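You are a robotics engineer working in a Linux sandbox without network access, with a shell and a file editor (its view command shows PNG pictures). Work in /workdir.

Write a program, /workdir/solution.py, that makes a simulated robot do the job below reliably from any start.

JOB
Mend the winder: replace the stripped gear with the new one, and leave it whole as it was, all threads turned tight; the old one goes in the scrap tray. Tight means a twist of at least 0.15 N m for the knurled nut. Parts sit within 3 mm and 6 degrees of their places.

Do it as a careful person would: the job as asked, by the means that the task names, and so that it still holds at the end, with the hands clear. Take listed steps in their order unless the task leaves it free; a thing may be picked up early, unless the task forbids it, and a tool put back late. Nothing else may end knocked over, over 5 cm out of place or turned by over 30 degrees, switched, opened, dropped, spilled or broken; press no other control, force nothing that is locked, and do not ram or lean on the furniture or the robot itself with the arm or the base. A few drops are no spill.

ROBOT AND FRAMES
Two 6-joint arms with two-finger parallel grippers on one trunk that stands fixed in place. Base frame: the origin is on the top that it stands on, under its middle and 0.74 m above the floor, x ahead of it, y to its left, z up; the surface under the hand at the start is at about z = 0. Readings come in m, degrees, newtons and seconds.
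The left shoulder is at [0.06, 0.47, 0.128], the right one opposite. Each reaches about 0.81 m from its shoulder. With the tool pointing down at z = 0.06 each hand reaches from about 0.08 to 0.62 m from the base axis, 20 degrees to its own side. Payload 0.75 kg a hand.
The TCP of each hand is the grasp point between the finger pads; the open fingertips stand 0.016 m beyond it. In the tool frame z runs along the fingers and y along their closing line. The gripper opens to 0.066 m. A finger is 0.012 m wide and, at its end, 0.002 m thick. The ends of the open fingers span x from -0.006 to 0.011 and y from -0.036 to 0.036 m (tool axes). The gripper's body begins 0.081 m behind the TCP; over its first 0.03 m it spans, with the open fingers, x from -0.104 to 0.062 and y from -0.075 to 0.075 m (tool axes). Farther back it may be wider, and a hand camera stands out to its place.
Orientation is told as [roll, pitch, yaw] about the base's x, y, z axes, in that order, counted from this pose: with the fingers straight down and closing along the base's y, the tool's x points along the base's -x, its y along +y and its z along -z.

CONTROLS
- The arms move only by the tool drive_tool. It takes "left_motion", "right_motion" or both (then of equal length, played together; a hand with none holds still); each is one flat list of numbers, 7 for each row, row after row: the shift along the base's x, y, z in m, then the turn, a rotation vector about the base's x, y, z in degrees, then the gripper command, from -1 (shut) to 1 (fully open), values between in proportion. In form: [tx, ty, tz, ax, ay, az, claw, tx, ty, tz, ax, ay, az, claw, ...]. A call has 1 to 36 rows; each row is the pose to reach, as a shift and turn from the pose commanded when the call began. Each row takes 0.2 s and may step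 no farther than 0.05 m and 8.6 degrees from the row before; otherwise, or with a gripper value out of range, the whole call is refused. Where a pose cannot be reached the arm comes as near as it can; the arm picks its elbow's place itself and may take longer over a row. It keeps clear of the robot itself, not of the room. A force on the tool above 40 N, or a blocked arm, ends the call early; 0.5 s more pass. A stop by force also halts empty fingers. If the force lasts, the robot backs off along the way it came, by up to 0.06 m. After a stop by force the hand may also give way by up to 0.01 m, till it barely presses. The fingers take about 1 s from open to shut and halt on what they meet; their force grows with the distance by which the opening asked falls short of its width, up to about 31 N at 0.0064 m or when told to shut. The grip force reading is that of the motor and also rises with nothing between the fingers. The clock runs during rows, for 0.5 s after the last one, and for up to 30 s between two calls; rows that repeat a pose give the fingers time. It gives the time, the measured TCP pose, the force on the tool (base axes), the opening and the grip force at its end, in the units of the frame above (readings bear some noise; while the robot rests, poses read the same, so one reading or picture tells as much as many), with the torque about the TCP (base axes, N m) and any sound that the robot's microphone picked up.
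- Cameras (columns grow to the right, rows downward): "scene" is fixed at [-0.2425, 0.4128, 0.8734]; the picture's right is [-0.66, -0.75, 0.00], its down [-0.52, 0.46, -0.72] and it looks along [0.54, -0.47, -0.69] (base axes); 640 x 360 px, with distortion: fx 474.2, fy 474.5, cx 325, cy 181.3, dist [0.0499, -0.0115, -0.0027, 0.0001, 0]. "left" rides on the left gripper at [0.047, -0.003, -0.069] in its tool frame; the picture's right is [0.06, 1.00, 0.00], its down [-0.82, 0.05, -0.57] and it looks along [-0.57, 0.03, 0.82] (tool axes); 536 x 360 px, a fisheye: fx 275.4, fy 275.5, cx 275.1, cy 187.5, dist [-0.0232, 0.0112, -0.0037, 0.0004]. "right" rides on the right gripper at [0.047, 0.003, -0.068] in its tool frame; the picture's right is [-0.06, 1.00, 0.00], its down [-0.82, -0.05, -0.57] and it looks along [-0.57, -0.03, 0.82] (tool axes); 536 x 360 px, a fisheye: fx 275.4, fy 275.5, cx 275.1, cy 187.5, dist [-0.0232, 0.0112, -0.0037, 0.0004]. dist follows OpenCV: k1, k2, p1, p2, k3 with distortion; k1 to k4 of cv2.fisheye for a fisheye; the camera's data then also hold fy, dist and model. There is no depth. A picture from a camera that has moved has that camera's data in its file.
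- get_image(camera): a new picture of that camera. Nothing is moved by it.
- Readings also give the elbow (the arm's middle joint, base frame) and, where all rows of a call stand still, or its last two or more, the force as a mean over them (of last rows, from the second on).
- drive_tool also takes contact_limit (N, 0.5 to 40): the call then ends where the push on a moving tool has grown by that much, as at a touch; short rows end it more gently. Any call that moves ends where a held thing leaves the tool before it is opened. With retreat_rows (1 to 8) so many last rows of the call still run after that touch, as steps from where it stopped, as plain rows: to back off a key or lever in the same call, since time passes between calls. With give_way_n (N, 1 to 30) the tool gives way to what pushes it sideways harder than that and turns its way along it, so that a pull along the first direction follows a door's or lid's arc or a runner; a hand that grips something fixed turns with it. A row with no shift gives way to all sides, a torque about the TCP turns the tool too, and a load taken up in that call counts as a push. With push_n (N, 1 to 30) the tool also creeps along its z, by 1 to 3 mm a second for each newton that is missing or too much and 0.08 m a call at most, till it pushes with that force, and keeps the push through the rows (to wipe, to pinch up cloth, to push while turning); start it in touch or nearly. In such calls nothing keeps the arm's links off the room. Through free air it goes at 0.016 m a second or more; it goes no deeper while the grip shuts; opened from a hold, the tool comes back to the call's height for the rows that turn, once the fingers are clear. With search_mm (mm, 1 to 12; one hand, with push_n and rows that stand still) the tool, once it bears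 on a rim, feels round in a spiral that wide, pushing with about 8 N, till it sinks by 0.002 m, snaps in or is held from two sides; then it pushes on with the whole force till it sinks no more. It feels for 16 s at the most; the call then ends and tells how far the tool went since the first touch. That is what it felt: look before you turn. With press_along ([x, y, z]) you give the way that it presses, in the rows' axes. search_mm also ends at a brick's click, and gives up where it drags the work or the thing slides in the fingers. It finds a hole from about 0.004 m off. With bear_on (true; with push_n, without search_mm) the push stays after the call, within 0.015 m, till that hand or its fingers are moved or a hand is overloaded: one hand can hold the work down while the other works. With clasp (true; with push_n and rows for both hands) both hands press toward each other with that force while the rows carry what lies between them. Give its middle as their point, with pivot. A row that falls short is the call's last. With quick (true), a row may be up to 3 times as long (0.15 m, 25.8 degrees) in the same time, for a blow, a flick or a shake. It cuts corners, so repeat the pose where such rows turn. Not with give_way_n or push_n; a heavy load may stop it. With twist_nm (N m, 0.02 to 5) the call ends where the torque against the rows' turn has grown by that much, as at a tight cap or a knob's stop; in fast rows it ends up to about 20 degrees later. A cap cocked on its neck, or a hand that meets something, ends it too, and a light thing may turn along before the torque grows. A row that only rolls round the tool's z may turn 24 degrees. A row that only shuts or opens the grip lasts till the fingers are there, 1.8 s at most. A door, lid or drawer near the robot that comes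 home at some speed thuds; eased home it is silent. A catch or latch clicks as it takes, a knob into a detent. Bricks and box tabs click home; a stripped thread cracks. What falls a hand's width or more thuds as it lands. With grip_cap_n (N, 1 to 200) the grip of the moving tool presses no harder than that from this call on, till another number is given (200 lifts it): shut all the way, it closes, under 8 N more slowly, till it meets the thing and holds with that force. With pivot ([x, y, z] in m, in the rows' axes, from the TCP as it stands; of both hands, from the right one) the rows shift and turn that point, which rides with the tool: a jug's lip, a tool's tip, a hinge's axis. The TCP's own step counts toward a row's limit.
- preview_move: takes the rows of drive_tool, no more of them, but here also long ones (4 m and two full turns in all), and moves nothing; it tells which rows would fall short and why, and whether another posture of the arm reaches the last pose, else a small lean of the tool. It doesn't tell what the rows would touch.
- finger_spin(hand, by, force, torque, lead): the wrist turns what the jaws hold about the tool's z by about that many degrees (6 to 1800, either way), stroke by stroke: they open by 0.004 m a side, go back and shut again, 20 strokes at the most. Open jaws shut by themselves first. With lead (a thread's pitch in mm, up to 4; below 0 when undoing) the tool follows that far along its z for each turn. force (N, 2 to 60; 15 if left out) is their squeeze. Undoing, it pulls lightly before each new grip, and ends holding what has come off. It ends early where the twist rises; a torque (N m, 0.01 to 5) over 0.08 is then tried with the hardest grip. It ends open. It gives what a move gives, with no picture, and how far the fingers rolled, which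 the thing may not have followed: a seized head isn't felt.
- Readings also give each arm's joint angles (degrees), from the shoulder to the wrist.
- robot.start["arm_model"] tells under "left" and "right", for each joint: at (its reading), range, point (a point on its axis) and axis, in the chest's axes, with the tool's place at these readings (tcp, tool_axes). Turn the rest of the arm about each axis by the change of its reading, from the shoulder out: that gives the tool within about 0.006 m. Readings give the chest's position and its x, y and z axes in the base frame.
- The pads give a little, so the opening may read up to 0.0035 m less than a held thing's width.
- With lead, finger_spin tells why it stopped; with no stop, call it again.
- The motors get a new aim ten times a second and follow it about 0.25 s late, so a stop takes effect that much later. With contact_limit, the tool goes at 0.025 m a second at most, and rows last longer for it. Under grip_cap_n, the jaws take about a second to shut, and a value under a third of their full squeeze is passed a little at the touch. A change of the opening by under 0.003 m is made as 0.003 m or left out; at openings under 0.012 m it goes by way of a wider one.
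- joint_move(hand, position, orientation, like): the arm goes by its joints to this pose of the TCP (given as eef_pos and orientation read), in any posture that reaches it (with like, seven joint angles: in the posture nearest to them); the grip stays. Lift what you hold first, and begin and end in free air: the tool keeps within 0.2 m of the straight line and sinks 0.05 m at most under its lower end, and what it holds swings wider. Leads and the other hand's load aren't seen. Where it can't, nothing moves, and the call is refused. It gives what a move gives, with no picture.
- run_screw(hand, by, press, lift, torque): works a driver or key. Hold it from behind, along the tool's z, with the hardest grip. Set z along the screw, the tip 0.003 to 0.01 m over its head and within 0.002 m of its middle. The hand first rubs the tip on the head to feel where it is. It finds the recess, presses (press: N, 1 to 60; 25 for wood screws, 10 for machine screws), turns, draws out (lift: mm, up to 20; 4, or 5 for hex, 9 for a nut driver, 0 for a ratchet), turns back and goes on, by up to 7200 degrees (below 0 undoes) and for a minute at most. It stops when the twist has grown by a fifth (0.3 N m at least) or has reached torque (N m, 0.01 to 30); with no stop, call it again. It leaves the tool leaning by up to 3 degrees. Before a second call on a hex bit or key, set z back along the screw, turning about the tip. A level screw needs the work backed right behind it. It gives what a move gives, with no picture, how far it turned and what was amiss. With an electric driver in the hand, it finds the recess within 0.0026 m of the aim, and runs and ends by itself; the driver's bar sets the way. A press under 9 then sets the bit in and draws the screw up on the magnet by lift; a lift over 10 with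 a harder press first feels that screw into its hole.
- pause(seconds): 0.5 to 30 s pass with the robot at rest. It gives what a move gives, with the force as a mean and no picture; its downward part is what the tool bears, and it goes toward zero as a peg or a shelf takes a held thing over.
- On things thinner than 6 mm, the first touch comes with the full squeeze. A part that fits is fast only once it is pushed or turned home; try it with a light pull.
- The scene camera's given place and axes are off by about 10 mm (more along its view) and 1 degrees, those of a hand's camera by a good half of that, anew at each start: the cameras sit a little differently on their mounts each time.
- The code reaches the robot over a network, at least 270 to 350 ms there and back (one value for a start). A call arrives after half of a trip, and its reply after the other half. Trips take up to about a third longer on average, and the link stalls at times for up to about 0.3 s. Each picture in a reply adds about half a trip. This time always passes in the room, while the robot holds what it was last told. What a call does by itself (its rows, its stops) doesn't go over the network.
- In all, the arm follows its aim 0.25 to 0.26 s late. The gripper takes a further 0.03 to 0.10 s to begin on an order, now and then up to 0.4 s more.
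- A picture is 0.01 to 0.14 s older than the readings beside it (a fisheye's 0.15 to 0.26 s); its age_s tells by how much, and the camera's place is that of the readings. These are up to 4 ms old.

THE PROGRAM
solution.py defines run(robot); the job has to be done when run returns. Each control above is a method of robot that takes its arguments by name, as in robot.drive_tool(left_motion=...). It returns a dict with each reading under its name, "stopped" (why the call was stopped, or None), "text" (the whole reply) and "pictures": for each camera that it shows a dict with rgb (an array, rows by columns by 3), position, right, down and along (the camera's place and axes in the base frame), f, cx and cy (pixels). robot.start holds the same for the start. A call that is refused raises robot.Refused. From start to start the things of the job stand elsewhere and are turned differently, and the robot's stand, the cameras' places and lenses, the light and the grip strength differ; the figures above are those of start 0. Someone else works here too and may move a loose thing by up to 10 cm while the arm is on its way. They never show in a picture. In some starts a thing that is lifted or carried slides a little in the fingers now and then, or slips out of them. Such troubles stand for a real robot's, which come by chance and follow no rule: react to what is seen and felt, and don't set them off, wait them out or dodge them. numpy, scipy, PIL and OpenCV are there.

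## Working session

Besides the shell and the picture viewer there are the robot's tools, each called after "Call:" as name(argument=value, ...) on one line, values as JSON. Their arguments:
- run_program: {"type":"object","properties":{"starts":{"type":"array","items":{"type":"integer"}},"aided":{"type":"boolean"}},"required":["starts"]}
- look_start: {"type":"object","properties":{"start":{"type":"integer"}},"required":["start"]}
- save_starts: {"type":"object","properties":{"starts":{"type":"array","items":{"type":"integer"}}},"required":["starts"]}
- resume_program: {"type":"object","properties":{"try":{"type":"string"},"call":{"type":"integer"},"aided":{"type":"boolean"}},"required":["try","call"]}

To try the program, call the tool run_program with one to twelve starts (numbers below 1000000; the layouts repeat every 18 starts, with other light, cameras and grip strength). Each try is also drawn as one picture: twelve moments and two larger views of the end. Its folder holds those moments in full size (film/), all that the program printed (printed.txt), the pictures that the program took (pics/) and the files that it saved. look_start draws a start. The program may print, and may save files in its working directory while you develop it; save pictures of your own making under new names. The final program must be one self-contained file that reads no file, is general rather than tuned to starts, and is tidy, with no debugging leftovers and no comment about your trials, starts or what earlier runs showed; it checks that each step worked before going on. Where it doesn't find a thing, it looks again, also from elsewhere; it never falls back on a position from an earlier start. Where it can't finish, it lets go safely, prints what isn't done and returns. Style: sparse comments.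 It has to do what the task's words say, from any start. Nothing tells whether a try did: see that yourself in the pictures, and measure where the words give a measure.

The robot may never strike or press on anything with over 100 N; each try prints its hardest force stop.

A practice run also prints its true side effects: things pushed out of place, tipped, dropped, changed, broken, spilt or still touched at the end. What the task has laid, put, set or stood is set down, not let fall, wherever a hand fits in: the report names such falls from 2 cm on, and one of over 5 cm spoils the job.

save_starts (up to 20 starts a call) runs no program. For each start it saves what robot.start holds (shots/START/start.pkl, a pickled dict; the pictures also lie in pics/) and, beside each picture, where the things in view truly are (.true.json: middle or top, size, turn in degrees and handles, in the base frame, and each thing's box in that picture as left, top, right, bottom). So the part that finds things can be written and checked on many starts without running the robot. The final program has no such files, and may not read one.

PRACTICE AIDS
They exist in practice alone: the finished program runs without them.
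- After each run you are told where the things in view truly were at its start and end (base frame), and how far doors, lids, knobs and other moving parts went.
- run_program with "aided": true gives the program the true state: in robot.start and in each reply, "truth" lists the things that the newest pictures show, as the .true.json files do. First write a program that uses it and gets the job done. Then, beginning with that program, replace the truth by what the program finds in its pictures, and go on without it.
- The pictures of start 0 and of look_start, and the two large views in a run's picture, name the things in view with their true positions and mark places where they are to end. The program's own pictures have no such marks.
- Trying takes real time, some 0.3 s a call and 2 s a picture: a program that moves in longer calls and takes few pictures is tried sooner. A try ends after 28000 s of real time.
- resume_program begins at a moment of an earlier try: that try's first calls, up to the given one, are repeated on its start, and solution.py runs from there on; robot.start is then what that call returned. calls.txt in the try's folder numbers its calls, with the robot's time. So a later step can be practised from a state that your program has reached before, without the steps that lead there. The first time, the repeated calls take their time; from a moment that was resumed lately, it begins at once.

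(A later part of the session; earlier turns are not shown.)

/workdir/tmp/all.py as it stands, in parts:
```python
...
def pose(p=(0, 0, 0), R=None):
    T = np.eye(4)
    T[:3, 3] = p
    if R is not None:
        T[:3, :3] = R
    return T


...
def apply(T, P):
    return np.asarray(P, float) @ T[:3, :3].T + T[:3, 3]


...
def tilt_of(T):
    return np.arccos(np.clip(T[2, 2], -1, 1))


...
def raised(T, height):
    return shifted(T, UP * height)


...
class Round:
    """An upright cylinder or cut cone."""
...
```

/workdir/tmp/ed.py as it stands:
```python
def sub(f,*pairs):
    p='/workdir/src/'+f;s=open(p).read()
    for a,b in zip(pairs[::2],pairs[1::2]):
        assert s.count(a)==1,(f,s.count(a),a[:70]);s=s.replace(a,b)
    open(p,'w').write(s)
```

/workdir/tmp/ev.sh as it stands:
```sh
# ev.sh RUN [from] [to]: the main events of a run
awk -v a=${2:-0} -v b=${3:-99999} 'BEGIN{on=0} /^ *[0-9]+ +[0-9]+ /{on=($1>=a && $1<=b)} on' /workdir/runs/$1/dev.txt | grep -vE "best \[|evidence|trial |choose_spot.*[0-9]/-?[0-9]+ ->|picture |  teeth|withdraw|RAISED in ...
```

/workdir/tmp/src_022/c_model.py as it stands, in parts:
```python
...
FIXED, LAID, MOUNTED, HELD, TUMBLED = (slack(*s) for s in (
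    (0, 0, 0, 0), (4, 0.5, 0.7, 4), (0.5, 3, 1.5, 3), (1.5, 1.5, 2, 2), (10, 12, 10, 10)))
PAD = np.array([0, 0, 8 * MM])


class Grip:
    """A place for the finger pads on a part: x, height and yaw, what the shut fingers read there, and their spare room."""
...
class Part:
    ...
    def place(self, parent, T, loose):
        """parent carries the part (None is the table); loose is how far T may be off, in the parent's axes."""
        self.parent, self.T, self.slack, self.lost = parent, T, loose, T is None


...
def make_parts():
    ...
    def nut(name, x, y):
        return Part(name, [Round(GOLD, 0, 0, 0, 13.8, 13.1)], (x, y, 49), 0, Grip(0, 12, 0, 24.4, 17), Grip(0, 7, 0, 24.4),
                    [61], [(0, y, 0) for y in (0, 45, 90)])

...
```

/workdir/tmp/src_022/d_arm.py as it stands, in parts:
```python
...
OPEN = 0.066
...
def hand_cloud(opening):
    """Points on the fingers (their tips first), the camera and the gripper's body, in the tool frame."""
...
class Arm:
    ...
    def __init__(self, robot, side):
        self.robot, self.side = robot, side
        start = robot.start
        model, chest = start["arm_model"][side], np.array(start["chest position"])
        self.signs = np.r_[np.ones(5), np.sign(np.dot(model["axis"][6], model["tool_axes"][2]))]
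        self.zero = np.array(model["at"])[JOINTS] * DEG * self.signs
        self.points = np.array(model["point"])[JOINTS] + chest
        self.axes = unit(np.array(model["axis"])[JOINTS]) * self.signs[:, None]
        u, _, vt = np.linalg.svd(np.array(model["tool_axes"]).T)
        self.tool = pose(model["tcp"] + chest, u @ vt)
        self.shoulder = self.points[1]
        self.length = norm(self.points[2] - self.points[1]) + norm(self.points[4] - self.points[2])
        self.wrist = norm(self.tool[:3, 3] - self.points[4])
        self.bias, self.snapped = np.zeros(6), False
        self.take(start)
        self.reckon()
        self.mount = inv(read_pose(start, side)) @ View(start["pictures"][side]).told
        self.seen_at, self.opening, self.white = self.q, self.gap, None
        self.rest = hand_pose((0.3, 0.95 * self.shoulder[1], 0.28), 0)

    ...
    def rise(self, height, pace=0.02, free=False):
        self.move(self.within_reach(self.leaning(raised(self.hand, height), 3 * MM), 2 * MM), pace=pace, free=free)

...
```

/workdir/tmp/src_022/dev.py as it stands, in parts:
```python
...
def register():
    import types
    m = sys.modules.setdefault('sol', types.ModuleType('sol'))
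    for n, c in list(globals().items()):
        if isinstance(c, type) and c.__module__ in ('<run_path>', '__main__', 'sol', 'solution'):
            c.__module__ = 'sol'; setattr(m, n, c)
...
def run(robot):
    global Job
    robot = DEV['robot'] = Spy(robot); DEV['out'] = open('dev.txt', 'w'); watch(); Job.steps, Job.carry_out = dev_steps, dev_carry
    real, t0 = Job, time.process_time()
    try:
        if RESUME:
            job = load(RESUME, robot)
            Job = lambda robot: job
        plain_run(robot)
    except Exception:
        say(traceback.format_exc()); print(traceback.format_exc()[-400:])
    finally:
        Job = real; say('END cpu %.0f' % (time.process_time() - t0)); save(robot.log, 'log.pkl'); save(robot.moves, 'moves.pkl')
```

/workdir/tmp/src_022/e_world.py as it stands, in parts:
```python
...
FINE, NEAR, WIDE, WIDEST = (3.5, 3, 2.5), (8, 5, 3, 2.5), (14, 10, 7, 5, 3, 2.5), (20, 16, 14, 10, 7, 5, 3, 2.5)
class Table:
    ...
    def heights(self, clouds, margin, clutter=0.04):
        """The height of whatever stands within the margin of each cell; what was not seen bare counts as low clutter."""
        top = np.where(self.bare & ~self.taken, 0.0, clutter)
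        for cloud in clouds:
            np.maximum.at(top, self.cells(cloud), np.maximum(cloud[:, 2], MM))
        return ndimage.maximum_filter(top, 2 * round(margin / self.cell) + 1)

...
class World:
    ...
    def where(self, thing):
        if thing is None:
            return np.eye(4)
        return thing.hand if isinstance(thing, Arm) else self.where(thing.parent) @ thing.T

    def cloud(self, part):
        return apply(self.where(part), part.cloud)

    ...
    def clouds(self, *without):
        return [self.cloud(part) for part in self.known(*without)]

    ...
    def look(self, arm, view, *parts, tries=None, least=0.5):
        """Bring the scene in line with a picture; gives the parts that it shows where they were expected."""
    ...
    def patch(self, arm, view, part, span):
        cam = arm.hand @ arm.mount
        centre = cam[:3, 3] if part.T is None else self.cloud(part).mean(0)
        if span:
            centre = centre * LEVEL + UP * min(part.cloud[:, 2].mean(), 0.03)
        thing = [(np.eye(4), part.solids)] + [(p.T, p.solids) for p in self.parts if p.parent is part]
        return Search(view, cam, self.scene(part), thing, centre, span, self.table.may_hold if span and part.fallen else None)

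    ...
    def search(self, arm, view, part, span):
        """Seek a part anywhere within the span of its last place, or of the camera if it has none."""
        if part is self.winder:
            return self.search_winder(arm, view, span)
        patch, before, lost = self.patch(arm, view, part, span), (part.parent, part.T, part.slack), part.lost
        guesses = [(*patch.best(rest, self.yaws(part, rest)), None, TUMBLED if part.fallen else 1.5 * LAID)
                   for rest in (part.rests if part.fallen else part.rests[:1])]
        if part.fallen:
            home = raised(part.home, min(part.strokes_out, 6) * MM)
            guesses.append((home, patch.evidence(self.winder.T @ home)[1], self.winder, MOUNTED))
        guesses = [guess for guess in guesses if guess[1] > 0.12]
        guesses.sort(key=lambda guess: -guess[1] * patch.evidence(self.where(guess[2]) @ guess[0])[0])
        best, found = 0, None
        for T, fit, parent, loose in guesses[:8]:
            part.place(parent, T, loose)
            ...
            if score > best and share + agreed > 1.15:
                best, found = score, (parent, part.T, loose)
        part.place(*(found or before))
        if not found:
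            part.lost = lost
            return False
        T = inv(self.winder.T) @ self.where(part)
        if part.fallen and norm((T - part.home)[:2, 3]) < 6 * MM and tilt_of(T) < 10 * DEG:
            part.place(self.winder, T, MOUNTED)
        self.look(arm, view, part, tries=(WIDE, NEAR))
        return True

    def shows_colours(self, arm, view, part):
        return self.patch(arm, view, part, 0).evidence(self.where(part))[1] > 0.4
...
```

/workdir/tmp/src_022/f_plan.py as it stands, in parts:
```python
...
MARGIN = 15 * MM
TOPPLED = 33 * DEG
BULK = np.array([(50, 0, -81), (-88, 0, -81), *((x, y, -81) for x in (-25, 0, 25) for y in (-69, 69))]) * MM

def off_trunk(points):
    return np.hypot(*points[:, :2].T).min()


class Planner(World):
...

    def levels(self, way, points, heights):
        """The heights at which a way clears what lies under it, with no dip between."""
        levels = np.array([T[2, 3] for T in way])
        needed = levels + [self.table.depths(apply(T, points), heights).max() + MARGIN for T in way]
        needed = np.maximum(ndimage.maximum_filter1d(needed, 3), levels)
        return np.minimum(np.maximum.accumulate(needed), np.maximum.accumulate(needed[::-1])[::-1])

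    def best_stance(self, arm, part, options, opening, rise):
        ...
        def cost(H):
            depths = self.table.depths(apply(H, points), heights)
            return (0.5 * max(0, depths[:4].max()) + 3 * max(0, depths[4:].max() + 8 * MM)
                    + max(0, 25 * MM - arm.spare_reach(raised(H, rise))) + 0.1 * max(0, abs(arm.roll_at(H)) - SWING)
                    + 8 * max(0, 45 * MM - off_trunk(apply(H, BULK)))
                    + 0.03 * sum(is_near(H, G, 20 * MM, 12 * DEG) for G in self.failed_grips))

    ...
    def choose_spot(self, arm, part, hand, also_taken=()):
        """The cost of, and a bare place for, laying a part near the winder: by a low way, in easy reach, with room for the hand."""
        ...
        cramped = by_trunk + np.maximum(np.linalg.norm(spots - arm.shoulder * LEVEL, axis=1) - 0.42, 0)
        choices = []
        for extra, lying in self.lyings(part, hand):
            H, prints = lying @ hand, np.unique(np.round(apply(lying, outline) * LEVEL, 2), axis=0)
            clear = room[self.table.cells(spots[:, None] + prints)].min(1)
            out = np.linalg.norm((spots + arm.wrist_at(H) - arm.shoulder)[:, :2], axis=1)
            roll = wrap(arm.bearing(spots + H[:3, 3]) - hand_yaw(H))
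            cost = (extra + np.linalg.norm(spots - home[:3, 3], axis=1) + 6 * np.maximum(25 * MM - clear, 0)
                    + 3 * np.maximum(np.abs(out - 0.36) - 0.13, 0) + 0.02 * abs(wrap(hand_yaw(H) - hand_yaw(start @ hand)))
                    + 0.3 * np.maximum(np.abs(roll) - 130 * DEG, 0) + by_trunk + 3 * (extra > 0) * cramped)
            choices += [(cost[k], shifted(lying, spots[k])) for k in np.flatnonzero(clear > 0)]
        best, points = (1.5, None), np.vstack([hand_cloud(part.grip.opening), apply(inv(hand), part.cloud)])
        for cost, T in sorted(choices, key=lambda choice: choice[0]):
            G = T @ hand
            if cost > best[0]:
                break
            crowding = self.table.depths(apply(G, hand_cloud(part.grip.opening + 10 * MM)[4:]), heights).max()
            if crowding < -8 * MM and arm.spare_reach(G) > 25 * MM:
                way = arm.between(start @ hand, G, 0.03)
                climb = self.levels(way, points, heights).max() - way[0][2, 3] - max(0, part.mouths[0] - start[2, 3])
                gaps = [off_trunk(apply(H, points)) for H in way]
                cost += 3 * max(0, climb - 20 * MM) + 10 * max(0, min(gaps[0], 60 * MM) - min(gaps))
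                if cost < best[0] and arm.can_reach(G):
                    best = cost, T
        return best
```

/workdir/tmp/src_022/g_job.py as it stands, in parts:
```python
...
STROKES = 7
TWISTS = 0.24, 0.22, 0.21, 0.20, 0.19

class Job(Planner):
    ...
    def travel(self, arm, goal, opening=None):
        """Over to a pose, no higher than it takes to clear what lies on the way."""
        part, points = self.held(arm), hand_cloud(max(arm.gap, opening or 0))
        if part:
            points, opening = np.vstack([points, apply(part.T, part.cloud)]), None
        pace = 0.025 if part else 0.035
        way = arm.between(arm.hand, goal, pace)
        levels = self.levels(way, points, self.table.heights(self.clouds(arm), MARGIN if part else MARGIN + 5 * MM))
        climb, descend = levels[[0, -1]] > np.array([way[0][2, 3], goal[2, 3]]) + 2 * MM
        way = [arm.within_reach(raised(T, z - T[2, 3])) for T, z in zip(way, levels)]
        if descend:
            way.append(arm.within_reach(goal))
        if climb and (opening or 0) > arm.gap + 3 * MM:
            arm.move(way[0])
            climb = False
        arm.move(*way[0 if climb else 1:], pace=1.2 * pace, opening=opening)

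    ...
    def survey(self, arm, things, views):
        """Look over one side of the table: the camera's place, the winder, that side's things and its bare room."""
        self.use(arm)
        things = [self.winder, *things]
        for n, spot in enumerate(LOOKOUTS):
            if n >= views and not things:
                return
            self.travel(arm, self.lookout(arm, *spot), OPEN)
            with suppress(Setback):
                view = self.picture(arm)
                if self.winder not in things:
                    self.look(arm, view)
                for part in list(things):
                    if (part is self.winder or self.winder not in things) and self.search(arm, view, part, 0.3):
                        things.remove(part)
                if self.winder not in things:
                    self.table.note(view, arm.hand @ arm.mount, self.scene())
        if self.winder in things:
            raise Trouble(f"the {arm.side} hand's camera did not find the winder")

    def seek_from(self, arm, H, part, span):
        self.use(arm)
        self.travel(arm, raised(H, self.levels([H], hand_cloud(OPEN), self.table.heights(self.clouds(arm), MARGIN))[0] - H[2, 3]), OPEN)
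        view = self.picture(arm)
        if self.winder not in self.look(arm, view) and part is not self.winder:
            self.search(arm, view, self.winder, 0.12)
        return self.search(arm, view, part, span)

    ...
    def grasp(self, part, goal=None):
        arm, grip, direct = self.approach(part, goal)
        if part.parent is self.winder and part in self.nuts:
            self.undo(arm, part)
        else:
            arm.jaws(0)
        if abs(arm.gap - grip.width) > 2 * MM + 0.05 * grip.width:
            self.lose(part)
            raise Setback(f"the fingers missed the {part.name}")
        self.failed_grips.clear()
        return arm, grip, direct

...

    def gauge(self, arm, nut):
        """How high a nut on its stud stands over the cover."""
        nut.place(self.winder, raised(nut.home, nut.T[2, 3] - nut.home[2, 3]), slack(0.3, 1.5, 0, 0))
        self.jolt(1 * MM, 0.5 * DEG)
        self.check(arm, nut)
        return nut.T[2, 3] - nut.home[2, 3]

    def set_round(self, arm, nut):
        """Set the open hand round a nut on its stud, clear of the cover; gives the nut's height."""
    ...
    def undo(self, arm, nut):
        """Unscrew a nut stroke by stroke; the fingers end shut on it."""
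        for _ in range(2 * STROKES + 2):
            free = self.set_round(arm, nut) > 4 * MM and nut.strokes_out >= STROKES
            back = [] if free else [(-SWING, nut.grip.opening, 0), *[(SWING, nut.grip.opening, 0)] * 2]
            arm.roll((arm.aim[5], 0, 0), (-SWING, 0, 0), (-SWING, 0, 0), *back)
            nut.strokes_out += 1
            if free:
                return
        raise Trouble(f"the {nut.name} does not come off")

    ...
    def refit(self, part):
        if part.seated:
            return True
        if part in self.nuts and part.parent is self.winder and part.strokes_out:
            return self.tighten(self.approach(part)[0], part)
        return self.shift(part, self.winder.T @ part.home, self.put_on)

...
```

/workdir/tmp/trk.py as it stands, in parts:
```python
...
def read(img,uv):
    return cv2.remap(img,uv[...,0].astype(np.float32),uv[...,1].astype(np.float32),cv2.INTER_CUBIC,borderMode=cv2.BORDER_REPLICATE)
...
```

```bash
cd /workdir; export PYTHONPATH=$PYTHONPATH:tmp; python - <<'E'
from ed import sub
sub('d_arm.py', '''        self.shoulder = self.points[1]
''', '''        self.shoulder = self.points[1]
        self.foot = Round(GREY, *self.shoulder[:2] / MM, 0, 190, 90).cloud()
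''')
sub('f_plan.py', '''def off_trunk(points):
    return np.hypot(*points[:, :2].T).min()
''', '''def off_axis(points, axis=ORIGIN):
    """How near the points come to an upright axis: the trunk's, or a shoulder's."""
    return np.hypot(*(points - axis)[:, :2].T).min()
''', '''                    + 8 * max(0, 45 * MM - off_trunk(apply(H, BULK)))
''', '''                    + 8 * max(0, 45 * MM - off_axis(apply(H, BULK)), 120 * MM - off_axis(apply(H, BULK[2:]), arm.shoulder))
''', 'gaps = [off_trunk(', 'gaps = [off_axis(', 'np.abs(out - 0.36) - 0.13', 'np.abs(out - 0.38) - 0.11',
'''    def levels(self''', '''    def skyline(self, arm, margin=MARGIN):
        return self.table.heights([*self.clouds(arm), arm.foot], margin)

    def levels(self''')
sub('g_job.py', 'self.table.heights(self.clouds(arm), MARGIN if part else MARGIN + 5 * MM))', 'self.skyline(arm, MARGIN if part else MARGIN + 5 * MM))',
'''        self.travel(arm, raised(H, self.levels([H], hand_cloud(OPEN), self.table.heights(self.clouds(arm), MARGIN))[0] - H[2, 3]), OPEN)
''', '''        with suppress(Setback):
            self.travel(arm, raised(H, self.levels([H], hand_cloud(OPEN), self.skyline(arm))[0] - H[2, 3]), OPEN)
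''', 'TWISTS = 0.24, 0.22, 0.21, 0.20, 0.19', 'TWISTS = 0.24, 0.20, 0.19, 0.18',
'''        if part.parent is self.winder and part in self.nuts:
            self.undo(arm, part)''', '''        if self.screwed_on(part):
            self.undo(arm, part)''',
'''        if part in self.nuts and part.parent is self.winder and part.strokes_out:''', '''        if self.screwed_on(part) and part.strokes_out:''',
'''    def gauge(self''', '''    def screwed_on(self, part):
        return part in self.nuts and part.parent is self.winder and tilt_of(part.T) < TOPPLED

    def gauge(self''',
'''            self.set_round(arm, nut)
            if nut.strokes_out <= 1:''', '''            if self.set_round(arm, nut) < 3 * MM and nut.strokes_out == STROKES:
                # Down on the cover without a turn: its thread has not caught, as it lies the wrong way up.
                nut.T, nut.fallen = nut.T @ OVERTURNED, True
                return arm.rise(0.03, free=True)
            if nut.strokes_out <= 1:''')
sub('c_model.py', '''PAD = np.array([0, 0, 8 * MM])
''', '''PAD = np.array([0, 0, 8 * MM])
NUT_HEIGHT = 13.8
OVERTURNED = pose(UP * NUT_HEIGHT * MM, TOOL_DOWN)
''', 'Round(GOLD, 0, 0, 0, 13.8, 13.1)', 'Round(GOLD, 0, 0, 0, NUT_HEIGHT, 13.1)')
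sub('e_world.py', '''        patch, before, lost = self.patch(arm, view, part, span), (part.parent, part.T, part.slack), part.lost
''', '''        patch, before, lost = self.patch(arm, view, part, span), (part.parent, part.T, part.slack), part.lost
        axis = self.where(part)[:3, 2] if part in self.nuts else ORIGIN
''', '''            part.place(self.winder, T, MOUNTED)
        self.look(arm, view, part, tries=(WIDE, NEAR))
''', '''            part.place(self.winder, T, MOUNTED)
        if self.where(part)[:3, 2] @ axis < 0:  # A nut's two faces look the same.
            part.T = part.T @ OVERTURNED
        self.look(arm, view, part, tries=(WIDE, NEAR))
''')
E
sh tmp/mockall.sh 2>&1 | cut -c1-150; grep -n "" runs/022_start85/calls.txt | sed -n '209,213p'; sh tmp/ev.sh 022_start85 180 226 170 | grep -v "true \["
```

```text
built
AttributeError: 'Arm' object has no attribute 'foot'. Did you mean: 'robot'?  0 sim time 0 
AttributeError: 'Arm' object has no attribute 'foot'. Did you mean: 'robot'?  1 sim time 0 
AttributeError: 'Arm' object has no attribute 'foot'. Did you mean: 'robot'?  13 sim time 0 
AttributeError: 'Arm' object has no attribute 'foot'. Did you mean: 'robot'?  12 sim time 0 
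AttributeError: 'Arm' object has no attribute 'foot'. Did you mean: 'robot'?  15 sim time 0 
AttributeError: 'Arm' object has no attribute 'foot'. Did you mean: 'robot'?  16 sim time 0 
AttributeError: 'Arm' object has no attribute 'foot'. Did you mean: 'robot'?  17 sim time 0 
AttributeError: 'Arm' object has no attribute 'foot'. Did you mean: 'robot'?  3 sim time 0 
AttributeError: 'Arm' object has no attribute 'foot'. Did you mean: 'robot'?  4 sim time 0 
AttributeError: 'Arm' object has no attribute 'foot'. Did you mean: 'robot'?  5 sim time 0 
AttributeError: 'Arm' object has no attribute 'foot'. Did you mean: 'robot'?  7 sim time 0 
AttributeError: 'Arm' object has no attribute 'foot'. Did you mean: 'robot'?  9 sim time 0 
0: r-,   0     0  END cpu 0
1: r-,   0     0  END cpu 0
12: r-,   0     0  END cpu 0
13: r-,   0     0  END cpu 0
15: r-,   0     0  END cpu 0
16: r-,   0     0  END cpu 0
17: r-,   0     0  END cpu 0
3: r-,   0     0  END cpu 0
4: r-,   0     0  END cpu 0
5: r-,   0     0  END cpu 0
7: r-,   0     0  END cpu 0
9: r-,   0     0  END cpu 0
209:209 451.3 s drive_tool
210:210 453.1 s drive_tool
211:211 453.5 s get_image
212:212 455.6 s drive_tool
213:213 459.8 s drive_tool
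 180 408 lower right [143.6 -76.9 44.2]/88 0.03917 6 6 -> False hand [144. -75. 44.4]/88 lean 30.3 j7 -33 Fz 15.2 gap 16.5
 182 410 look new gear winder 0.72 / winder 0.74 / new gear 0.88 (7)
 183 412 jaws 0.0345 hand [143.9 -75.5 44.5]/89 lean 30.0 j7 -33 Fz -0.3 gap 34.5
 185 414 look new gear winder 0.86 / new gear 0.86
 185 414 ===== 9 fit the cover
 185 414 take cover [145.2 -55.2 44. ]/-95
 185 414 choose_grip cover [145.2 -55.2 44. ]/-95 -> [right,,[9.9 -9.3 24. ]/90,True] lean 0
 186 420 travel right [336.8 -74.5 55. ]/-30 0.0292 hand [337.5 -75.8 55.4]/-30 lean 0.1 j7 83 Fz -0.7 gap 29.5
 187 420 look cover cover 1.00
 189 423 look cover cover 1.00
 189 423 align [336.7 -74.6 23.9]/-30 -> 0.0007324 miss [0.2 0.6 0.6]
 190 425 jaws 0 hand [337. -74. 23.4]/-30 lean 0.6 j7 83 Fz -0.1 gap 11.3
 191 425 look cover cover 0.99
 193 428 look cover cover 0.99
 193 428 put_on right cover
 194 432 travel right [135.2 -64.6 116. ]/-5 hand [133.8 -65. 115.9]/-5 lean 0.1 j7 83 Fz -1.3 gap 11.3
 195 432 look cover winder 0.99 cover 0.98
 197 434 look cover winder 0.99 cover 0.99
 198 437 align [135.1 -66.2 105.3]/-5 0.001 True -> 0.002205 miss [0.1 0.2 0.3]
 199 439 lower right [135.1 -66.2 94.3]/-5 0.09635 -> True hand [134.8 -66.5 93.4]/-5 lean 0.5 j7 83 Fz -0.2 gap 11.3
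 201 440 look cover winder 1.00 cover 1.00
 201 440 align [135. -66.4 96.8]/-5 0.001 False -> 0.001052 miss [-0. 0.6 1.7]
 202 442 lower right [135. -66.4 85.8]/-5 0.08784 -> True hand [134.9 -67.2 84.4]/-5 lean 0.4 j7 83 Fz -0.6 gap 11.3
 204 444 look cover winder 0.95 cover 0.96
 204 444 align [135.1 -66.7 87.8]/-5 0.001 False -> 0.0008132 miss [0.2 -0.3 1.5]
 205 446 lower right [135.1 -66.7 76.8]/-5 0.0788 -> True hand [135.7 -66.9 76.2]/-5 lean 0.4 j7 83 Fz -0.1 gap 11.3
 206 448 lower right [135.1 -66.7 66.3]/-5 0.0613 6 6 -> False hand [135.1 -67.1 68.5]/-5 lean 0.3 j7 83 Fz 6.4 gap 11.3
 208 449 look cover winder 0.99 cover 0.82
 209 451 jaws 0.0293 hand [134.9 -67.5 67.9]/-5 lean 0.1 j7 83 Fz -0.5 gap 29.3
 211 453 look cover winder 0.95 cover 0.99
 211 453 ===== 10 fit the crank nut
 211 453 take crank nut [186.2 30.3 49. ]/-95
 211 453 choose_grip crank nut [186.2 30.3 49. ]/-95 -> [right,,[0. 0. 20.]/82,True] lean 0
 213 460 travel right [263.8 0.7 49. ]/82 0.0414 hand [265.1 1.7 49. ]/82 lean 0.1 j7 -17 Fz -0.1 gap 41.3
 214 460 look crank nut winder 0.74 crank nut 1.00 (6)
 216 464 look crank nut winder 0.72 crank nut 0.89 (6)
 216 464 align [261.8 0.1 17.2]/82 -> 0.001554 miss [1. 0.9 1.4]
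 217 467 jaws 0 hand [260.5 -0.5 16. ]/82 lean 1.0 j7 -16 Fz -0.3 gap 24.2
 218 467 look crank nut winder 0.75 crank nut 0.97 (6)
 220 470 look crank nut winder 0.75 crank nut 0.96
 220 470 put_on right crank nut
 221 473 travel right [186.5 29.5 93.7]/76 hand [183.5 29.4 93.9]/76 lean 0.6 j7 -2 Fz -0.9 gap 24.2
 222 473 look crank nut winder 0.92 crank nut 0.95
 224 476 look crank nut winder 0.84 crank nut 0.95
 225 478 align [186.5 30.3 83.3]/76 0.001 True -> 0.003314 miss [0.6 -0.6 0.5]
 226 478 look crank nut winder 0.82 crank nut 0.95
 226 478 align [186.5 30.4 83.2]/76 0.001 True -> 0.0004867 miss [0.4 -0.2 0.4]
```

```bash
cd /workdir; export PYTHONPATH=$PYTHONPATH:tmp; python - <<'E'
from ed import sub
sub('d_arm.py', '''        self.foot = Round(GREY, *self.shoulder[:2] / MM, 0, 190, 90).cloud()
''', '')
sub('f_plan.py', '''        return self.table.heights([*self.clouds(arm), arm.foot], margin)''', '''        foot = Round(GREY, *arm.shoulder[:2] / MM, 0, 190, 90)
        return self.table.heights([*self.clouds(arm), foot.cloud()], margin)''')
E
sh tmp/mockall.sh 2>&1 | cut -c1-150; ./mk.sh "FIRST,LAST,RESUME=10,10,'/workdir/runs/022_start85/step10.pkl'"
```

```text
built
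The winder is mended. 1 sim time 640 
The winder is mended. 0 sim time 676 
The winder is mended. 12 sim time 621 
The winder is mended. 13 sim time 612 
The winder is mended. 15 sim time 620 
The winder is mended. 16 sim time 636 
The winder is mended. 17 sim time 676 
The winder is mended. 3 sim time 621 
The winder is mended. 4 sim time 628 
The winder is mended. 5 sim time 643 
The winder is mended. 9 sim time 639 
The winder is mended. 7 sim time 691 
0: r-,r-,r-,l-,r-,r,l16,r,l,r,r,r, 317   676  END cpu 9
1: r-,r-,r-,l-,r-,r,l,r,l,r,r,r, 312   640  END cpu 9
12: r-,r-,r-,r-,r-,r,r23,r,r,r,r,r, 303   621  END cpu 7
13: r-,r-,r-,r-,r-,r,r3,r,r,r,r,r, 302   612  END cpu 8
15: r-,r-,r-,r-,r-,r,l8,r,r,r,r,r, 305   620  END cpu 8
16: r-,r-,r-,r-,r-,r,l,r,r,r,r,r, 308   636  END cpu 8
17: r-,l-,r-,l-,r-,r,l8,r,l,r,l,r, 318   676  END cpu 8
3: r-,r-,r-,r-,r-,r,l23,r,r,r,r,r, 306   621  END cpu 7
4: r-,r-,r-,r-,r-,r,l16,r,r,r,r,r, 306   628  END cpu 7
5: r-,r-,r-,r-,r-,r,l8,r,r,r,r,r, 309   643  END cpu 7
7: r-,r-,r-,r-,l-,r-,r,l8,r,l,r,r-,r,r, 336   691  END cpu 9
9: r-,r-,r-,l-,l-,r,l,l,l,r,r,r, 308   639  END cpu 7
built
```

Call:
resume_program(try="022_start85", call=211, aided=true)

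```text
start 85: the program ran to its end; ended at 454 s after 0 calls; force stops 0; side effects: none; picture: runs/025_start85/film.png
truly, at the start (base frame, m): yarn winder middle [0.141, -0.078, 0.058], turned -96.0 degrees; crank gear middle [0.147, -0.023, 0.048], turned -96.0 degrees; new gear middle [0.296, 0.159, 0.017], turned -68.0 degrees; gear cover middle [0.143, -0.063, 0.055], turned -96.0 degrees; knurled nut middle [0.184, 0.024, 0.056], turned -96.0 degrees; knurled nut middle [0.1, -0.151, 0.056], turned -96.0 degrees; winder crank middle [0.149, 0.0, 0.089], turned -96.0 degrees; winding cone middle [0.137, -0.118, 0.103], turned -96.0 degrees; scrap tray inside top [0.273, -0.341, 0.004], turned -90.0 degrees; scrap tray middle [0.273, -0.341, 0.018], turned -90.0 degrees; yellow plug lead middle [0.354, -0.567, 0.002]; yellow plug middle [0.222, -0.553, 0.006], turned -130.0 degrees; yellow plug middle [0.222, -0.581, 0.006], turned 109.0 degrees; white plug lead middle [0.354, -0.615, 0.002]; yellow plug middle [0.494, -0.553, 0.006], turned -130.0 degrees; white plug middle [0.222, -0.601, 0.006], turned 129.0 degrees
truly, at the end (base frame, m): yarn winder middle [0.141, -0.078, 0.058], turned -96.0 degrees; crank gear middle [0.147, -0.023, 0.048], turned -96.0 degrees; spindle gear middle [0.137, -0.119, 0.044], turned -96.0 degrees; new gear middle [0.141, -0.081, 0.031], turned -47.0 degrees; gear cover middle [0.142, -0.064, 0.055], turned -96.0 degrees; knurled nut middle [0.261, -0.007, 0.007], turned -111.0 degrees; knurled nut middle [0.166, -0.286, 0.007], turned -159.0 degrees; winder crank middle [0.069, -0.285, 0.021], turned -152.0 degrees; winding cone middle [0.389, -0.227, 0.047], turned -90.0 degrees;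 blue spares tray middle [0.296, 0.159, 0.007], turned -68.0 degrees; scrap tray middle [0.273, -0.341, 0.018], turned -90.0 degrees; winder leaflet middle [0.554, 0.157, 0.133], turned -80.0 degrees
); save(job, 'step%02d.pkl' % k); plain_carry(job, step)
                                                                         ~~~~^^^^^^^^^^^^^^^^^^^^^^^^^
  File "solution.py", line 1955, in save
    with open(name, 'wb') as f: Keep(f).dump(obj)
                                ~~~~~~~~~~~~^^^^^
_pickle.PicklingError: Can't pickle <class '<run_path>.Job'>: import of module '<run_path>' failed
```

```bash
cd /workdir; export PYTHONPATH=$PYTHONPATH:tmp; python - <<'E'
from ed import sub
sub('dev.py', "    real, t0 = Job, time.process_time()\n", "    real, t0 = Job, time.process_time(); register()\n")
E
./mk.sh "FIRST,LAST,RESUME=10,10,'/workdir/runs/022_start85/step10.pkl'"
```

```text
built
```

Call:
resume_program(try="022_start85", call=211, aided=true)

```text
start 85: the program ran to its end; ended at 756 s after 116 calls; force stops 0; side effects: none; picture: runs/026_start85/film.png
truly, at the start (base frame, m): yarn winder middle [0.141, -0.078, 0.058], turned -96.0 degrees; crank gear middle [0.147, -0.023, 0.048], turned -96.0 degrees; new gear middle [0.296, 0.159, 0.017], turned -68.0 degrees; gear cover middle [0.143, -0.063, 0.055], turned -96.0 degrees; knurled nut middle [0.184, 0.024, 0.056], turned -96.0 degrees; knurled nut middle [0.1, -0.151, 0.056], turned -96.0 degrees; winder crank middle [0.149, 0.0, 0.089], turned -96.0 degrees; winding cone middle [0.137, -0.118, 0.103], turned -96.0 degrees; scrap tray inside top [0.273, -0.341, 0.004], turned -90.0 degrees; scrap tray middle [0.273, -0.341, 0.018], turned -90.0 degrees; yellow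 plug lead middle [0.354, -0.567, 0.002]; yellow plug middle [0.222, -0.553, 0.006], turned -130.0 degrees; yellow plug middle [0.222, -0.581, 0.006], turned 109.0 degrees; white plug lead middle [0.354, -0.615, 0.002]; yellow plug middle [0.494, -0.553, 0.006], turned -130.0 degrees; white plug middle [0.222, -0.601, 0.006], turned 129.0 degrees
truly, at the end (base frame, m): yarn winder middle [0.141, -0.081, 0.058], turned -97.0 degrees; crank gear middle [0.147, -0.026, 0.048], turned -96.0 degrees; spindle gear middle [0.136, -0.122, 0.044], turned -97.0 degrees; gear cover middle [0.142, -0.067, 0.055], turned -96.0 degrees; knurled nut middle [0.186, 0.02, 0.056], turned 94.0 degrees; knurled nut middle [0.166, -0.286, 0.007], turned -159.0 degrees; winder crank middle [0.069, -0.285, 0.021], turned -152.0 degrees; winding cone middle [0.389, -0.227, 0.047], turned -90.0 degrees; stripped gear middle [0.272, -0.341, 0.017], turned -149.0 degrees; scrap tray inside top [0.273, -0.341, 0.004], turned -90.0 degrees; blue spares tray middle [0.296, 0.159, 0.007], turned -68.0 degrees; winder leaflet middle [0.554, 0.157, 0.133], turned -80.0 degrees; scrap tray middle [0.273, -0.341, 0.018], turned -90.0 degrees
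The winder is mended.
```

```bash
cd /workdir; sh tmp/ev.sh 026_start85 26 92 175 | grep -v -E "align|^ *[0-9]+ [0-9]+ look" | cut -c1-150
```

```text
 27 505 travel right [191.9 28.1 97.6]/-5 0.0424 hand [191.2 27.3 96.1]/-5 lean 40.0 j7 65 Fz 0.0 gap 41.3
 crank nut: true [-105.9 32.1 56. ] yaw -21 tilt 180 | err [0.4 0.6 -0.2] yaw 10.2 tilt 180.0
 crank nut: true [-105.9 32.1 56. ] yaw -21 tilt 180 | err [0.4 0.6 -0.4] yaw 10.2 tilt 180.0
 31 511 jaws 0 hand [191.1 26.7 63.5]/-6 lean 40.1 j7 62 Fz 0.0 gap 24.3
 crank nut: true [-104.9 32.2 56. ] yaw -20 tilt 179 | err [-0.4 0.4 -0.3] yaw -122.5 tilt 179.9
 crank nut: true [-104.9 32.2 71. ] yaw -20 tilt 180 | err [0.3 0.6 -0.6] yaw 29.8 tilt 179.7
 34 513 park right crank nut
 34 513 choose_spot right crank nut [0.1 4.7 -0.9]/-90 [] -> [1.251,[290. -115. 14.9]/1] tilt 98
 35 522 travel right [289.9 -115.3 34.7]/90 hand [289.7 -114.7 34.5]/90 lean 41.9 j7 -111 Fz -0.6 gap 24.3
 crank nut: true [21.7 147.1 26. ] yaw 94 tilt 98 | err [-3.1 2.9 2.3] yaw -178.8 tilt 98.1
 38 527 lower right [289.8 -115.5 18.8]/90 0.004839 7 7 -> False hand [290.3 -113.2 21.1]/90 lean 42.7 j7 -118 Fz 8.8 gap 24.3
 40 529 jaws 0.0423 hand [288.7 -113. 21.3]/91 lean 42.8 j7 -118 Fz -0.1 gap 42.3
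 41 531 find crank nut
 42 534 travel right [280. -118.4 220. ]/58 0.066 hand [280.3 -119.2 221. ]/58 lean 0.1 j7 -2 Fz -1.3 gap 66.0
 winder: abs err [2.9 3.4] yaw 0.6 true [141. -78.] -96
 crank nut: true [21.1 144. 13. ] yaw 97 tilt 90 | err [0.7 1.2 1.3] yaw 90.1 tilt 90.4
 43 534 -> True true [21.1 144. 13. ] yaw 97 tilt 90 | err [0.7 1.2 1.3] yaw 90.1 tilt 90.4
 44 539 travel right [291.1 -124.1 87.9]/108 0.066 hand [288.7 -124.5 87.3]/108 lean 0.4 j7 -54 Fz -0.9 gap 66.0
 winder: abs err [2.9 3.2] yaw 0.7 true [141. -78.] -96
 crank nut: true [21.1 144. 13. ] yaw 97 tilt 90 | err [0.1 1.3 0.9] yaw 89.6 tilt 90.9
 45 539 -> True true [21.1 144. 13. ] yaw 97 tilt 90 | err [0.1 1.3 0.9] yaw 89.6 tilt 90.9
 45 539 take crank nut [186.6 27.7 49. ]/-95
 45 539 choose_spot left crank nut [-6.1 -0. 12.1]/-180 -> [0.515,[200. 320. 3.8]/60] tilt 17
 45 539 choose_spot right crank nut [-6.1 -0. 12.1]/-180 -> [0.3558,[260. -100. 3.8]/150] tilt 17
 45 539 choose_grip crank nut [186.6 27.7 49. ]/-95 -> [right,,[-6.1 -0. 12.1]/-180,False] lean 50
 47 550 travel right [286.5 -104. 62.5]/-89 0.0424 hand [286.5 -105. 63.2]/-88 lean 41.5 j7 152 Fz -0.4 gap 42.0
 crank nut: true [21.1 144. 13. ] yaw 97 tilt 90 | err [0.1 1.4 0.5] yaw 89.8 tilt 88.0
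 crank nut: true [21.1 144. 13. ] yaw 97 tilt 90 | err [0.5 1.4 0.4] yaw 89.7 tilt 89.1
 52 559 jaws 0 hand [287.8 -104.8 18.4]/-89 lean 39.3 j7 154 Fz 0.7 gap 24.3
 crank nut: true [20.9 146. 13. ] yaw 97 tilt 90 | err [0.5 0.7 0.3] yaw 90.2 tilt 88.7
 crank nut: true [20.9 146. 28. ] yaw 97 tilt 90 | err [1.1 -2.3 -1.8] yaw 90.1 tilt 88.2
 55 561 park right crank nut
 55 561 choose_spot right crank nut [-4.7 -0.1 12.1]/179 [] -> [0.3517,[260. -100. 3.5]/-180] tilt 16
 56 568 travel right [261.3 -99.9 31.5]/-1 hand [260.7 -99.5 32.9]/-0 lean 33.0 j7 42 Fz -0.8 gap 24.3
 crank nut: true [14.2 114.1 29. ] yaw -155 tilt 18 | err [1. -0.6 -1.3] yaw 70.6 tilt 17.6
 60 573 lower right [261.6 -100.2 16.2]/-1 0.002208 7 7 -> False hand [261.9 -100.4 14.8]/-1 lean 34.3 j7 40 Fz 7.9 gap 24.2
 62 576 jaws 0.0422 hand [261.3 -101. 15.3]/-1 lean 34.5 j7 40 Fz -0.4 gap 42.3
 63 578 find crank nut
 64 581 travel right [249.9 -114.2 220. ]/62 0.066 hand [250.9 -115.5 221.5]/62 lean 0.0 j7 -2 Fz 0.2 gap 66.0
 winder: abs err [4.9 2.2] yaw 0.9 true [141. -78.] -96
 crank nut: true [14. 115.1 7. ] yaw -158 tilt 0 | err [0.4 0.5 -0.6] yaw -107.0 tilt 7.2
 65 581 -> True true [14. 115.1 7. ] yaw -158 tilt 0 | err [0.4 0.5 -0.6] yaw -107.0 tilt 7.2
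 66 586 travel right [266.1 -114.3 75.3]/112 0.066 hand [264.6 -114.6 75.1]/111 lean 0.2 j7 -53 Fz -0.2 gap 66.0
 winder: abs err [4.9 2.4] yaw 0.9 true [141. -78.] -96
 crank nut: true [14. 115.1 7. ] yaw -158 tilt 0 | err [0. 0.8 0.3] yaw -106.8 tilt 0.2
 67 586 -> True true [14. 115.1 7. ] yaw -158 tilt 0 | err [0. 0.8 0.3] yaw -106.8 tilt 0.2
 67 586 take crank nut [188.3 27. 49. ]/-95
 67 586 choose_grip crank nut [188.3 27. 49. ]/-95 -> [right,,[0. 0. 20.]/62,True] lean 0
 68 591 travel right [259.9 -99.9 48.2]/62 0.0414 hand [261.8 -97.3 47.4]/62 lean 0.2 j7 -1 Fz -0.5 gap 41.0
 crank nut: true [14. 115.1 7. ] yaw -158 tilt 0 | err [0. 0.5 -0.3] yaw -106.8 tilt 0.6
 crank nut: true [14. 115.1 7. ] yaw -158 tilt 0 | err [1.7 -0.1 -1. ] yaw -106.8 tilt 2.9
 73 599 jaws 0 hand [258.7 -101.3 19.6]/62 lean 3.0 j7 -1 Fz -0.1 gap 24.1
 crank nut: true [14. 115.1 7. ] yaw -158 tilt 0 | err [0.9 0.1 -1. ] yaw -107.0 tilt 1.8
 crank nut: true [14. 115.1 23. ] yaw -158 tilt 0 | err [-0.2 0.3 -0.9] yaw -106.7 tilt 1.1
 76 601 put_on right crank nut
 77 605 travel right [187.6 26.5 96. ]/72 hand [185.2 26.9 95.9]/71 lean 2.2 j7 4 Fz -0.6 gap 24.1
 crank nut: true [-105.7 30.1 84. ] yaw -149 tilt 1 | err [0.2 -0.1 -0.1] yaw -106.0 tilt 1.1
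 crank nut: true [-107. 33. 72.] yaw -148 tilt 1 | err [0. -0.2 0.5] yaw -106.7 tilt 0.3
 82 612 lower right [188.1 27.2 76.7]/71 0.07869 -> False hand [188.3 28. 82. ]/71 lean 3.4 j7 3 Fz 11.8 gap 24.1
 crank nut: true [-108. 32.9 71. ] yaw -148 tilt 1 | err [0.3 0.4 0.6] yaw -106.9 tilt 0.9
 86 617 lower right [187.9 27.1 76.6]/71 0.07886 -> True hand [188. 26.6 76.2]/72 lean 4.2 j7 3 Fz 5.4 gap 24.1
 87 618 lower right [187.9 27.1 74.6]/71 0.06961 6 6 -> False hand [188. 26.6 76.2]/71 lean 4.2 j7 3 Fz 6.5 gap 24.1
 crank nut: true [-105. 33.2 62. ] yaw -149 tilt 0 | err [-0.4 -0.6 0.1] yaw -106.0 tilt 0.3
 89 620 tighten right crank nut
 crank nut: true [-105. 33.2 62. ] yaw -149 tilt 0 | err [-0.3 -0.3 0.1] yaw 149.0 tilt 0.0
 92 626 set_round right crank nut -> 0.006162 out 7
```

```bash
cd /workdir; export PYTHONPATH=$PYTHONPATH:tmp; python - <<'E'
from ed import sub
sub('f_plan.py', "best, points = (1.5, None)", "best, points = (2.0, None)")
E
./mk.sh "FIRST,LAST,RESUME=11,15,'/workdir/runs/022_start115/step11.pkl'"
```

```text
built
```

Call:
resume_program(try="022_start115", call=299, aided=true)

```text
start 115: the program ran to its end; ended at 925 s after 112 calls; force stops 0; side effects: none; picture: runs/027_start115/film.png
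truly, at the start (base frame, m): yarn winder middle [0.351, -0.094, 0.058], turned -112.0 degrees; crank gear middle [0.372, -0.043, 0.048], turned -112.0 degrees; new gear middle [0.282, 0.178, 0.017], turned -94.0 degrees; gear cover middle [0.357, -0.08, 0.055], turned -112.0 degrees; knurled nut middle [0.422, -0.009, 0.056], turned -112.0 degrees; knurled nut middle [0.291, -0.152, 0.056], turned -112.0 degrees; winder crank middle [0.381, -0.022, 0.089], turned -112.0 degrees; winding cone middle [0.336, -0.131, 0.103], turned -112.0 degrees; scrap tray inside top [0.285, -0.334, 0.004], turned -75.0 degrees; scrap tray middle [0.285, -0.334, 0.018], turned -75.0 degrees; blue spares tray middle [0.282, 0.178, 0.007], turned -94.0 degrees; teal t-shirt middle [0.619, -0.313, 0.03], its own corners (two of the hem, then the upper outer ends) [[0.627, -0.351, 0.004], [0.572, -0.338, 0.001], [0.615, -0.25, 0.001], [0.685, -0.375, 0.001]], the middle of its top edge [0.661, -0.315, 0.003], 20% lying open; yellow plug lead middle [0.354, -0.567, 0.002]; yellow plug middle [0.222, -0.553, 0.006], turned -130.0 degrees; yellow plug middle [0.494, -0.553, 0.006], turned -130.0 degrees; yellow plug middle [0.222, -0.581, 0.006], turned 109.0 degrees
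truly, at the end (base frame, m): yarn winder middle [0.331, -0.057, 0.058], turned -110.0 degrees; crank gear middle [0.35, -0.006, 0.048], turned -111.0 degrees; spindle gear middle [0.317, -0.096, 0.044], turned -109.0 degrees; gear cover middle [0.336, -0.043, 0.055], turned -110.0 degrees; knurled nut middle [0.398, 0.031, 0.056], turned -171.0 degrees; knurled nut middle [0.128, -0.35, 0.007], turned -124.0 degrees; winder crank middle [0.16, -0.189, 0.021], turned -46.0 degrees; winding cone middle [0.451, -0.226, 0.047], turned -120.0 degrees; stripped gear middle [0.285, -0.336, 0.017], turned -164.0 degrees; scrap tray inside top [0.285, -0.334, 0.004], turned -75.0 degrees; scrap tray middle [0.285, -0.334, 0.018], turned -75.0 degrees; yellow plug middle [0.222, -0.553, 0.006], turned -130.0 degrees; yellow plug lead middle [0.354, -0.567, 0.002]; yellow plug middle [0.222, -0.581, 0.006], turned 109.0 degrees; white plug middle [0.222, -0.601, 0.006], turned 129.0 degrees; white plug lead middle [0.354, -0.615, 0.002]
Setback: the cone nut is not where it should be.
Setback: the right hand fell short.
Setback: the right hand fell short.
Setback: the right hand fell short.
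Setback: the right hand fell short.
Setback: the right hand fell short.
Setback: the right hand fell short.
Setback: the right hand fell short.
Setback: the right hand fell short.
Setback: the right hand fell short.
Setback: the right hand fell short.
Setback: the right hand fell short.
Stopped: the step kept going wrong. Not done: fit the cone nut; leave the winder where it stood; fit the crank; fit the cone; clear the hands.
```

```bash
cd /workdir; sh tmp/ev.sh 027_start115 0 24 260 | grep -v -E "align|^ *[0-9]+ [0-9]+ look" | cut -c1-230; grep -n "cone nut" runs/022_start115/dev.txt | grep -E "choose_spot" | tail -3 | cut -c1-200
```

```text
 0 682 ===== 11 fit the cone nut
 0 682 take cone nut [280.5 -114.1 49. ]/-110
 0 682 choose_grip cone nut [280.5 -114.1 49. ]/-110 -> [right,,[0. 0. 20.]/-150,True] lean 0
 1 687 travel left [300. 446.5 280. ]/0 0.066 hand [301.6 448. 281.8]/0 lean 0.5 j7 -7 Fz 0.0 gap 65.5
 2 690 travel right [170.2 -282.6 47.8]/60 0.0414 hand [171.3 -282.5 46.5]/60 lean 0.2 j7 0 Fz -1.0 gap 40.9
 cone nut: true [344.8 -90.5 7. ] yaw -14 tilt 0 | err [-72. 7.3 -0.1] yaw -26.8 tilt 0.0
 3 690 -> False true [344.8 -90.5 7. ] yaw -14 tilt 0 | err [-72. 7.3 -0.1] yaw -26.8 tilt 0.0
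 3 690 free_hands 
 5 694 jaws 0.0409 hand [170.5 -283.7 45.8]/60 lean 0.7 j7 0 Fz -0.3 gap 40.9
 6 696 find cone nut
 7 698 travel right [162. -295.9 220. ]/60 0.066 hand [161. -294.9 221.5]/59 lean 0.2 j7 1 Fz 0.1 gap 66.1
 winder: abs err [6.1 5.1] yaw 0.5 true [331. -57.] -110
 cone nut: true [344.8 -90.5 7. ] yaw -14 tilt 0 | err [2.2 -2.6 2.8] yaw 123.5 tilt 1.0
 8 698 -> True true [344.8 -90.5 7. ] yaw -14 tilt 0 | err [2.2 -2.6 2.8] yaw 123.5 tilt 1.0
 9 703 travel right [138.8 -361.9 221. ]/109 0.066 hand [138.3 -362.4 221. ]/109 lean 0.1 j7 -54 Fz -0.7 gap 66.1
 winder: abs err [6. 5.1] yaw 0.4 true [331. -57.] -110
 cone nut: true [344.8 -90.5 7. ] yaw -14 tilt 0 | err [0.4 -4. -1.9] yaw 123.5 tilt 9.2
 10 703 -> True true [344.8 -90.5 7. ] yaw -14 tilt 0 | err [0.4 -4. -1.9] yaw 123.5 tilt 9.2
 10 703 take cone nut [280.1 -113.4 49. ]/-110
 10 703 choose_grip cone nut [280.1 -113.4 49. ]/-110 -> [right,,[0. 0. 20.]/60,True] lean 0
 11 708 !! drive_tool {} ["right hand out of reach, approached as far as the arm can: row 10 (row 10: the arm would meet the robot's body; short by 0.006 m and 0.0 degrees)"] 
 11 708 RAISED in travel the right hand fell short
 11 708 free_hands 
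 13 710 jaws 0.0409 hand [135.5 -350.4 55.1]/60 lean 9.2 j7 -18 Fz 1.3 gap 40.9
 14 712 find cone nut
 16 716 travel right [125.5 -358.4 220. ]/60 0.066 hand [125.6 -359.2 221.1]/60 lean 0.1 j7 0 Fz -0.2 gap 66.1
 winder: abs err [7.3 4.9] yaw 0.3 true [331. -57.] -110
 cone nut: true [344.8 -90.5 7. ] yaw -14 tilt 0 | err [1.4 -2.9 3.1] yaw 123.7 tilt 9.3
 17 716 -> True true [344.8 -90.5 7. ] yaw -14 tilt 0 | err [1.4 -2.9 3.1] yaw 123.7 tilt 9.3
 18 721 travel right [139.3 -360.7 221. ]/109 0.066 hand [140.3 -361.7 221.4]/109 lean 0.3 j7 -55 Fz -0.3 gap 66.1
 winder: abs err [7.4 5.1] yaw 0.3 true [331. -57.] -110
 cone nut: true [344.8 -90.5 7. ] yaw -14 tilt 0 | err [0.4 -4.7 -1.7] yaw 123.6 tilt 10.0
 19 721 -> True true [344.8 -90.5 7. ] yaw -14 tilt 0 | err [0.4 -4.7 -1.7] yaw 123.6 tilt 10.0
 19 721 take cone nut [281.3 -113.3 49. ]/-110
 19 721 choose_grip cone nut [281.3 -113.3 49. ]/-110 -> [right,,[0. 0. 20.]/45,True] lean 0
 20 726 !! drive_tool {} ["right hand out of reach, approached as far as the arm can: row 11 (row 11: the arm would meet the robot's body; short by 0.006 m and 0.0 degrees)"] 
 20 726 RAISED in travel the right hand fell short
 20 726 free_hands 
 22 728 jaws 0.0409 hand [136.8 -351.3 90.4]/45 lean 9.9 j7 -4 Fz 0.6 gap 40.9
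 23 730 find cone nut
143:  57   121      choose_spot right cone nut [ 0.  0. 20.]/28 -> [0.1531,[200. -70.   0.]/-60] tilt 0
202:  86   206    choose_spot right cone nut [-1.2  0.7 20.9]/-27 [] -> [0.2459,[ 170. -280.    0.]/-150] tilt 0
```

```bash
cd /workdir; export PYTHONPATH=$PYTHONPATH:tmp; python - <<'E'
from ed import sub
sub('f_plan.py', "0, 190, 90)", "0, 190, 80)")
E
cat > tmp/parks.py <<'E'
import re,sys,glob,numpy as np
for f in sorted(glob.glob(sys.argv[1]+'/dev.txt')):
    t=open(f).read();o=[]
    for m in re.finditer(r'park (\w+) ([a-z ]+)\n(?:.*choose_spot.*\n)*?.*choose_spot \1 \2 .*-> \[([\d.]+),\[ *(\S+) +(\S+) +\S+ *\]',t):
        x,y=float(m[4]),float(m[5]);d=min(np.hypot(x-60,y-470),np.hypot(x-60,y+470))
        o.append('%s %s s%.0f t%.0f c%.2f'%(m[1][0],m[2].replace(' nut','N'),d,np.hypot(x,y),float(m[3])))
    print(f.split('/')[-2][-9:],' | '.join(o))
E
python tmp/parks.py 'tmp/mock/*'
```

```text
0 r cone s280 t287 c0.15 | r crank s556 t365 c0.31 | r coneN s375 t573 c0.28 | l crankN s372 t236 c0.14 | r cover s476 t499 c0.42
1 r cone s267 t269 c0.23 | r crank s398 t496 c0.38 | r coneN s393 t164 c0.24 | l crankN s472 t381 c0.12 | r cover s499 t407 c0.26
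10 
11 
12 r cone s486 t200 c0.20 | r crank s332 t499 c0.29 | r coneN s302 t215 c0.17 | r crankN s389 t585 c0.35 | r cover s496 t507 c0.33
13 r cone s418 t452 c0.28 | r crank s315 t308 c0.31 | r coneN s499 t426 c0.37 | r crankN s545 t397 c0.44 | r cover s461 t298 c0.21
14 
15 r cone s340 t364 c0.25 | r crank s443 t206 c0.28 | r coneN s455 t157 c0.33 | r crankN s478 t397 c0.21 | r cover s496 t507 c0.33
16 r cone s320 t341 c0.31 | r crank s376 t442 c0.31 | r coneN s480 t519 c0.42 | r crankN s512 t478 c0.35 | r cover s503 t372 c0.20
17 r cone s387 t244 c0.18 | l crank s474 t363 c0.16 | r coneN s416 t351 c0.21 | l crankN s367 t223 c0.15 | r cover s418 t530 c0.43
19 r cone s491 t375 c0.20 | r cone s393 t406 c0.19
2 
23 r cone s341 t343 c0.15 | r crank s452 t335 c0.16 | r crank s452 t335 c0.14
29 l new gear s460 t386 c0.23 | l new gear s460 t386 c0.23
3 r cone s371 t502 c0.24 | r crank s439 t239 c0.30 | r coneN s297 t382 c0.27 | r crankN s478 t170 c0.34 | r cover s354 t247 c0.28
4 r cone s470 t155 c0.25 | r crank s432 t542 c0.31 | r coneN s361 t170 c0.32 | r crankN s411 t577 c0.38 | r cover s425 t425 c0.30
5 r cone s426 t493 c0.30 | r crank s368 t542 c0.40 | r coneN s514 t496 c0.46 | r crankN s369 t594 c0.45 | r cover s447 t373 c0.23
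6 
7 r cone s467 t505 c0.16 | r crank s481 t231 c0.22 | r coneN s329 t233 c0.14 | l crankN s491 t429 c0.12 | r cover s384 t605 c0.56
8 
9 r cone s500 t463 c0.33 | r crank s401 t467 c0.42 | r coneN s287 t266 c0.17 | l crankN s427 t310 c0.17 | l cover s492 t410 c0.40
```

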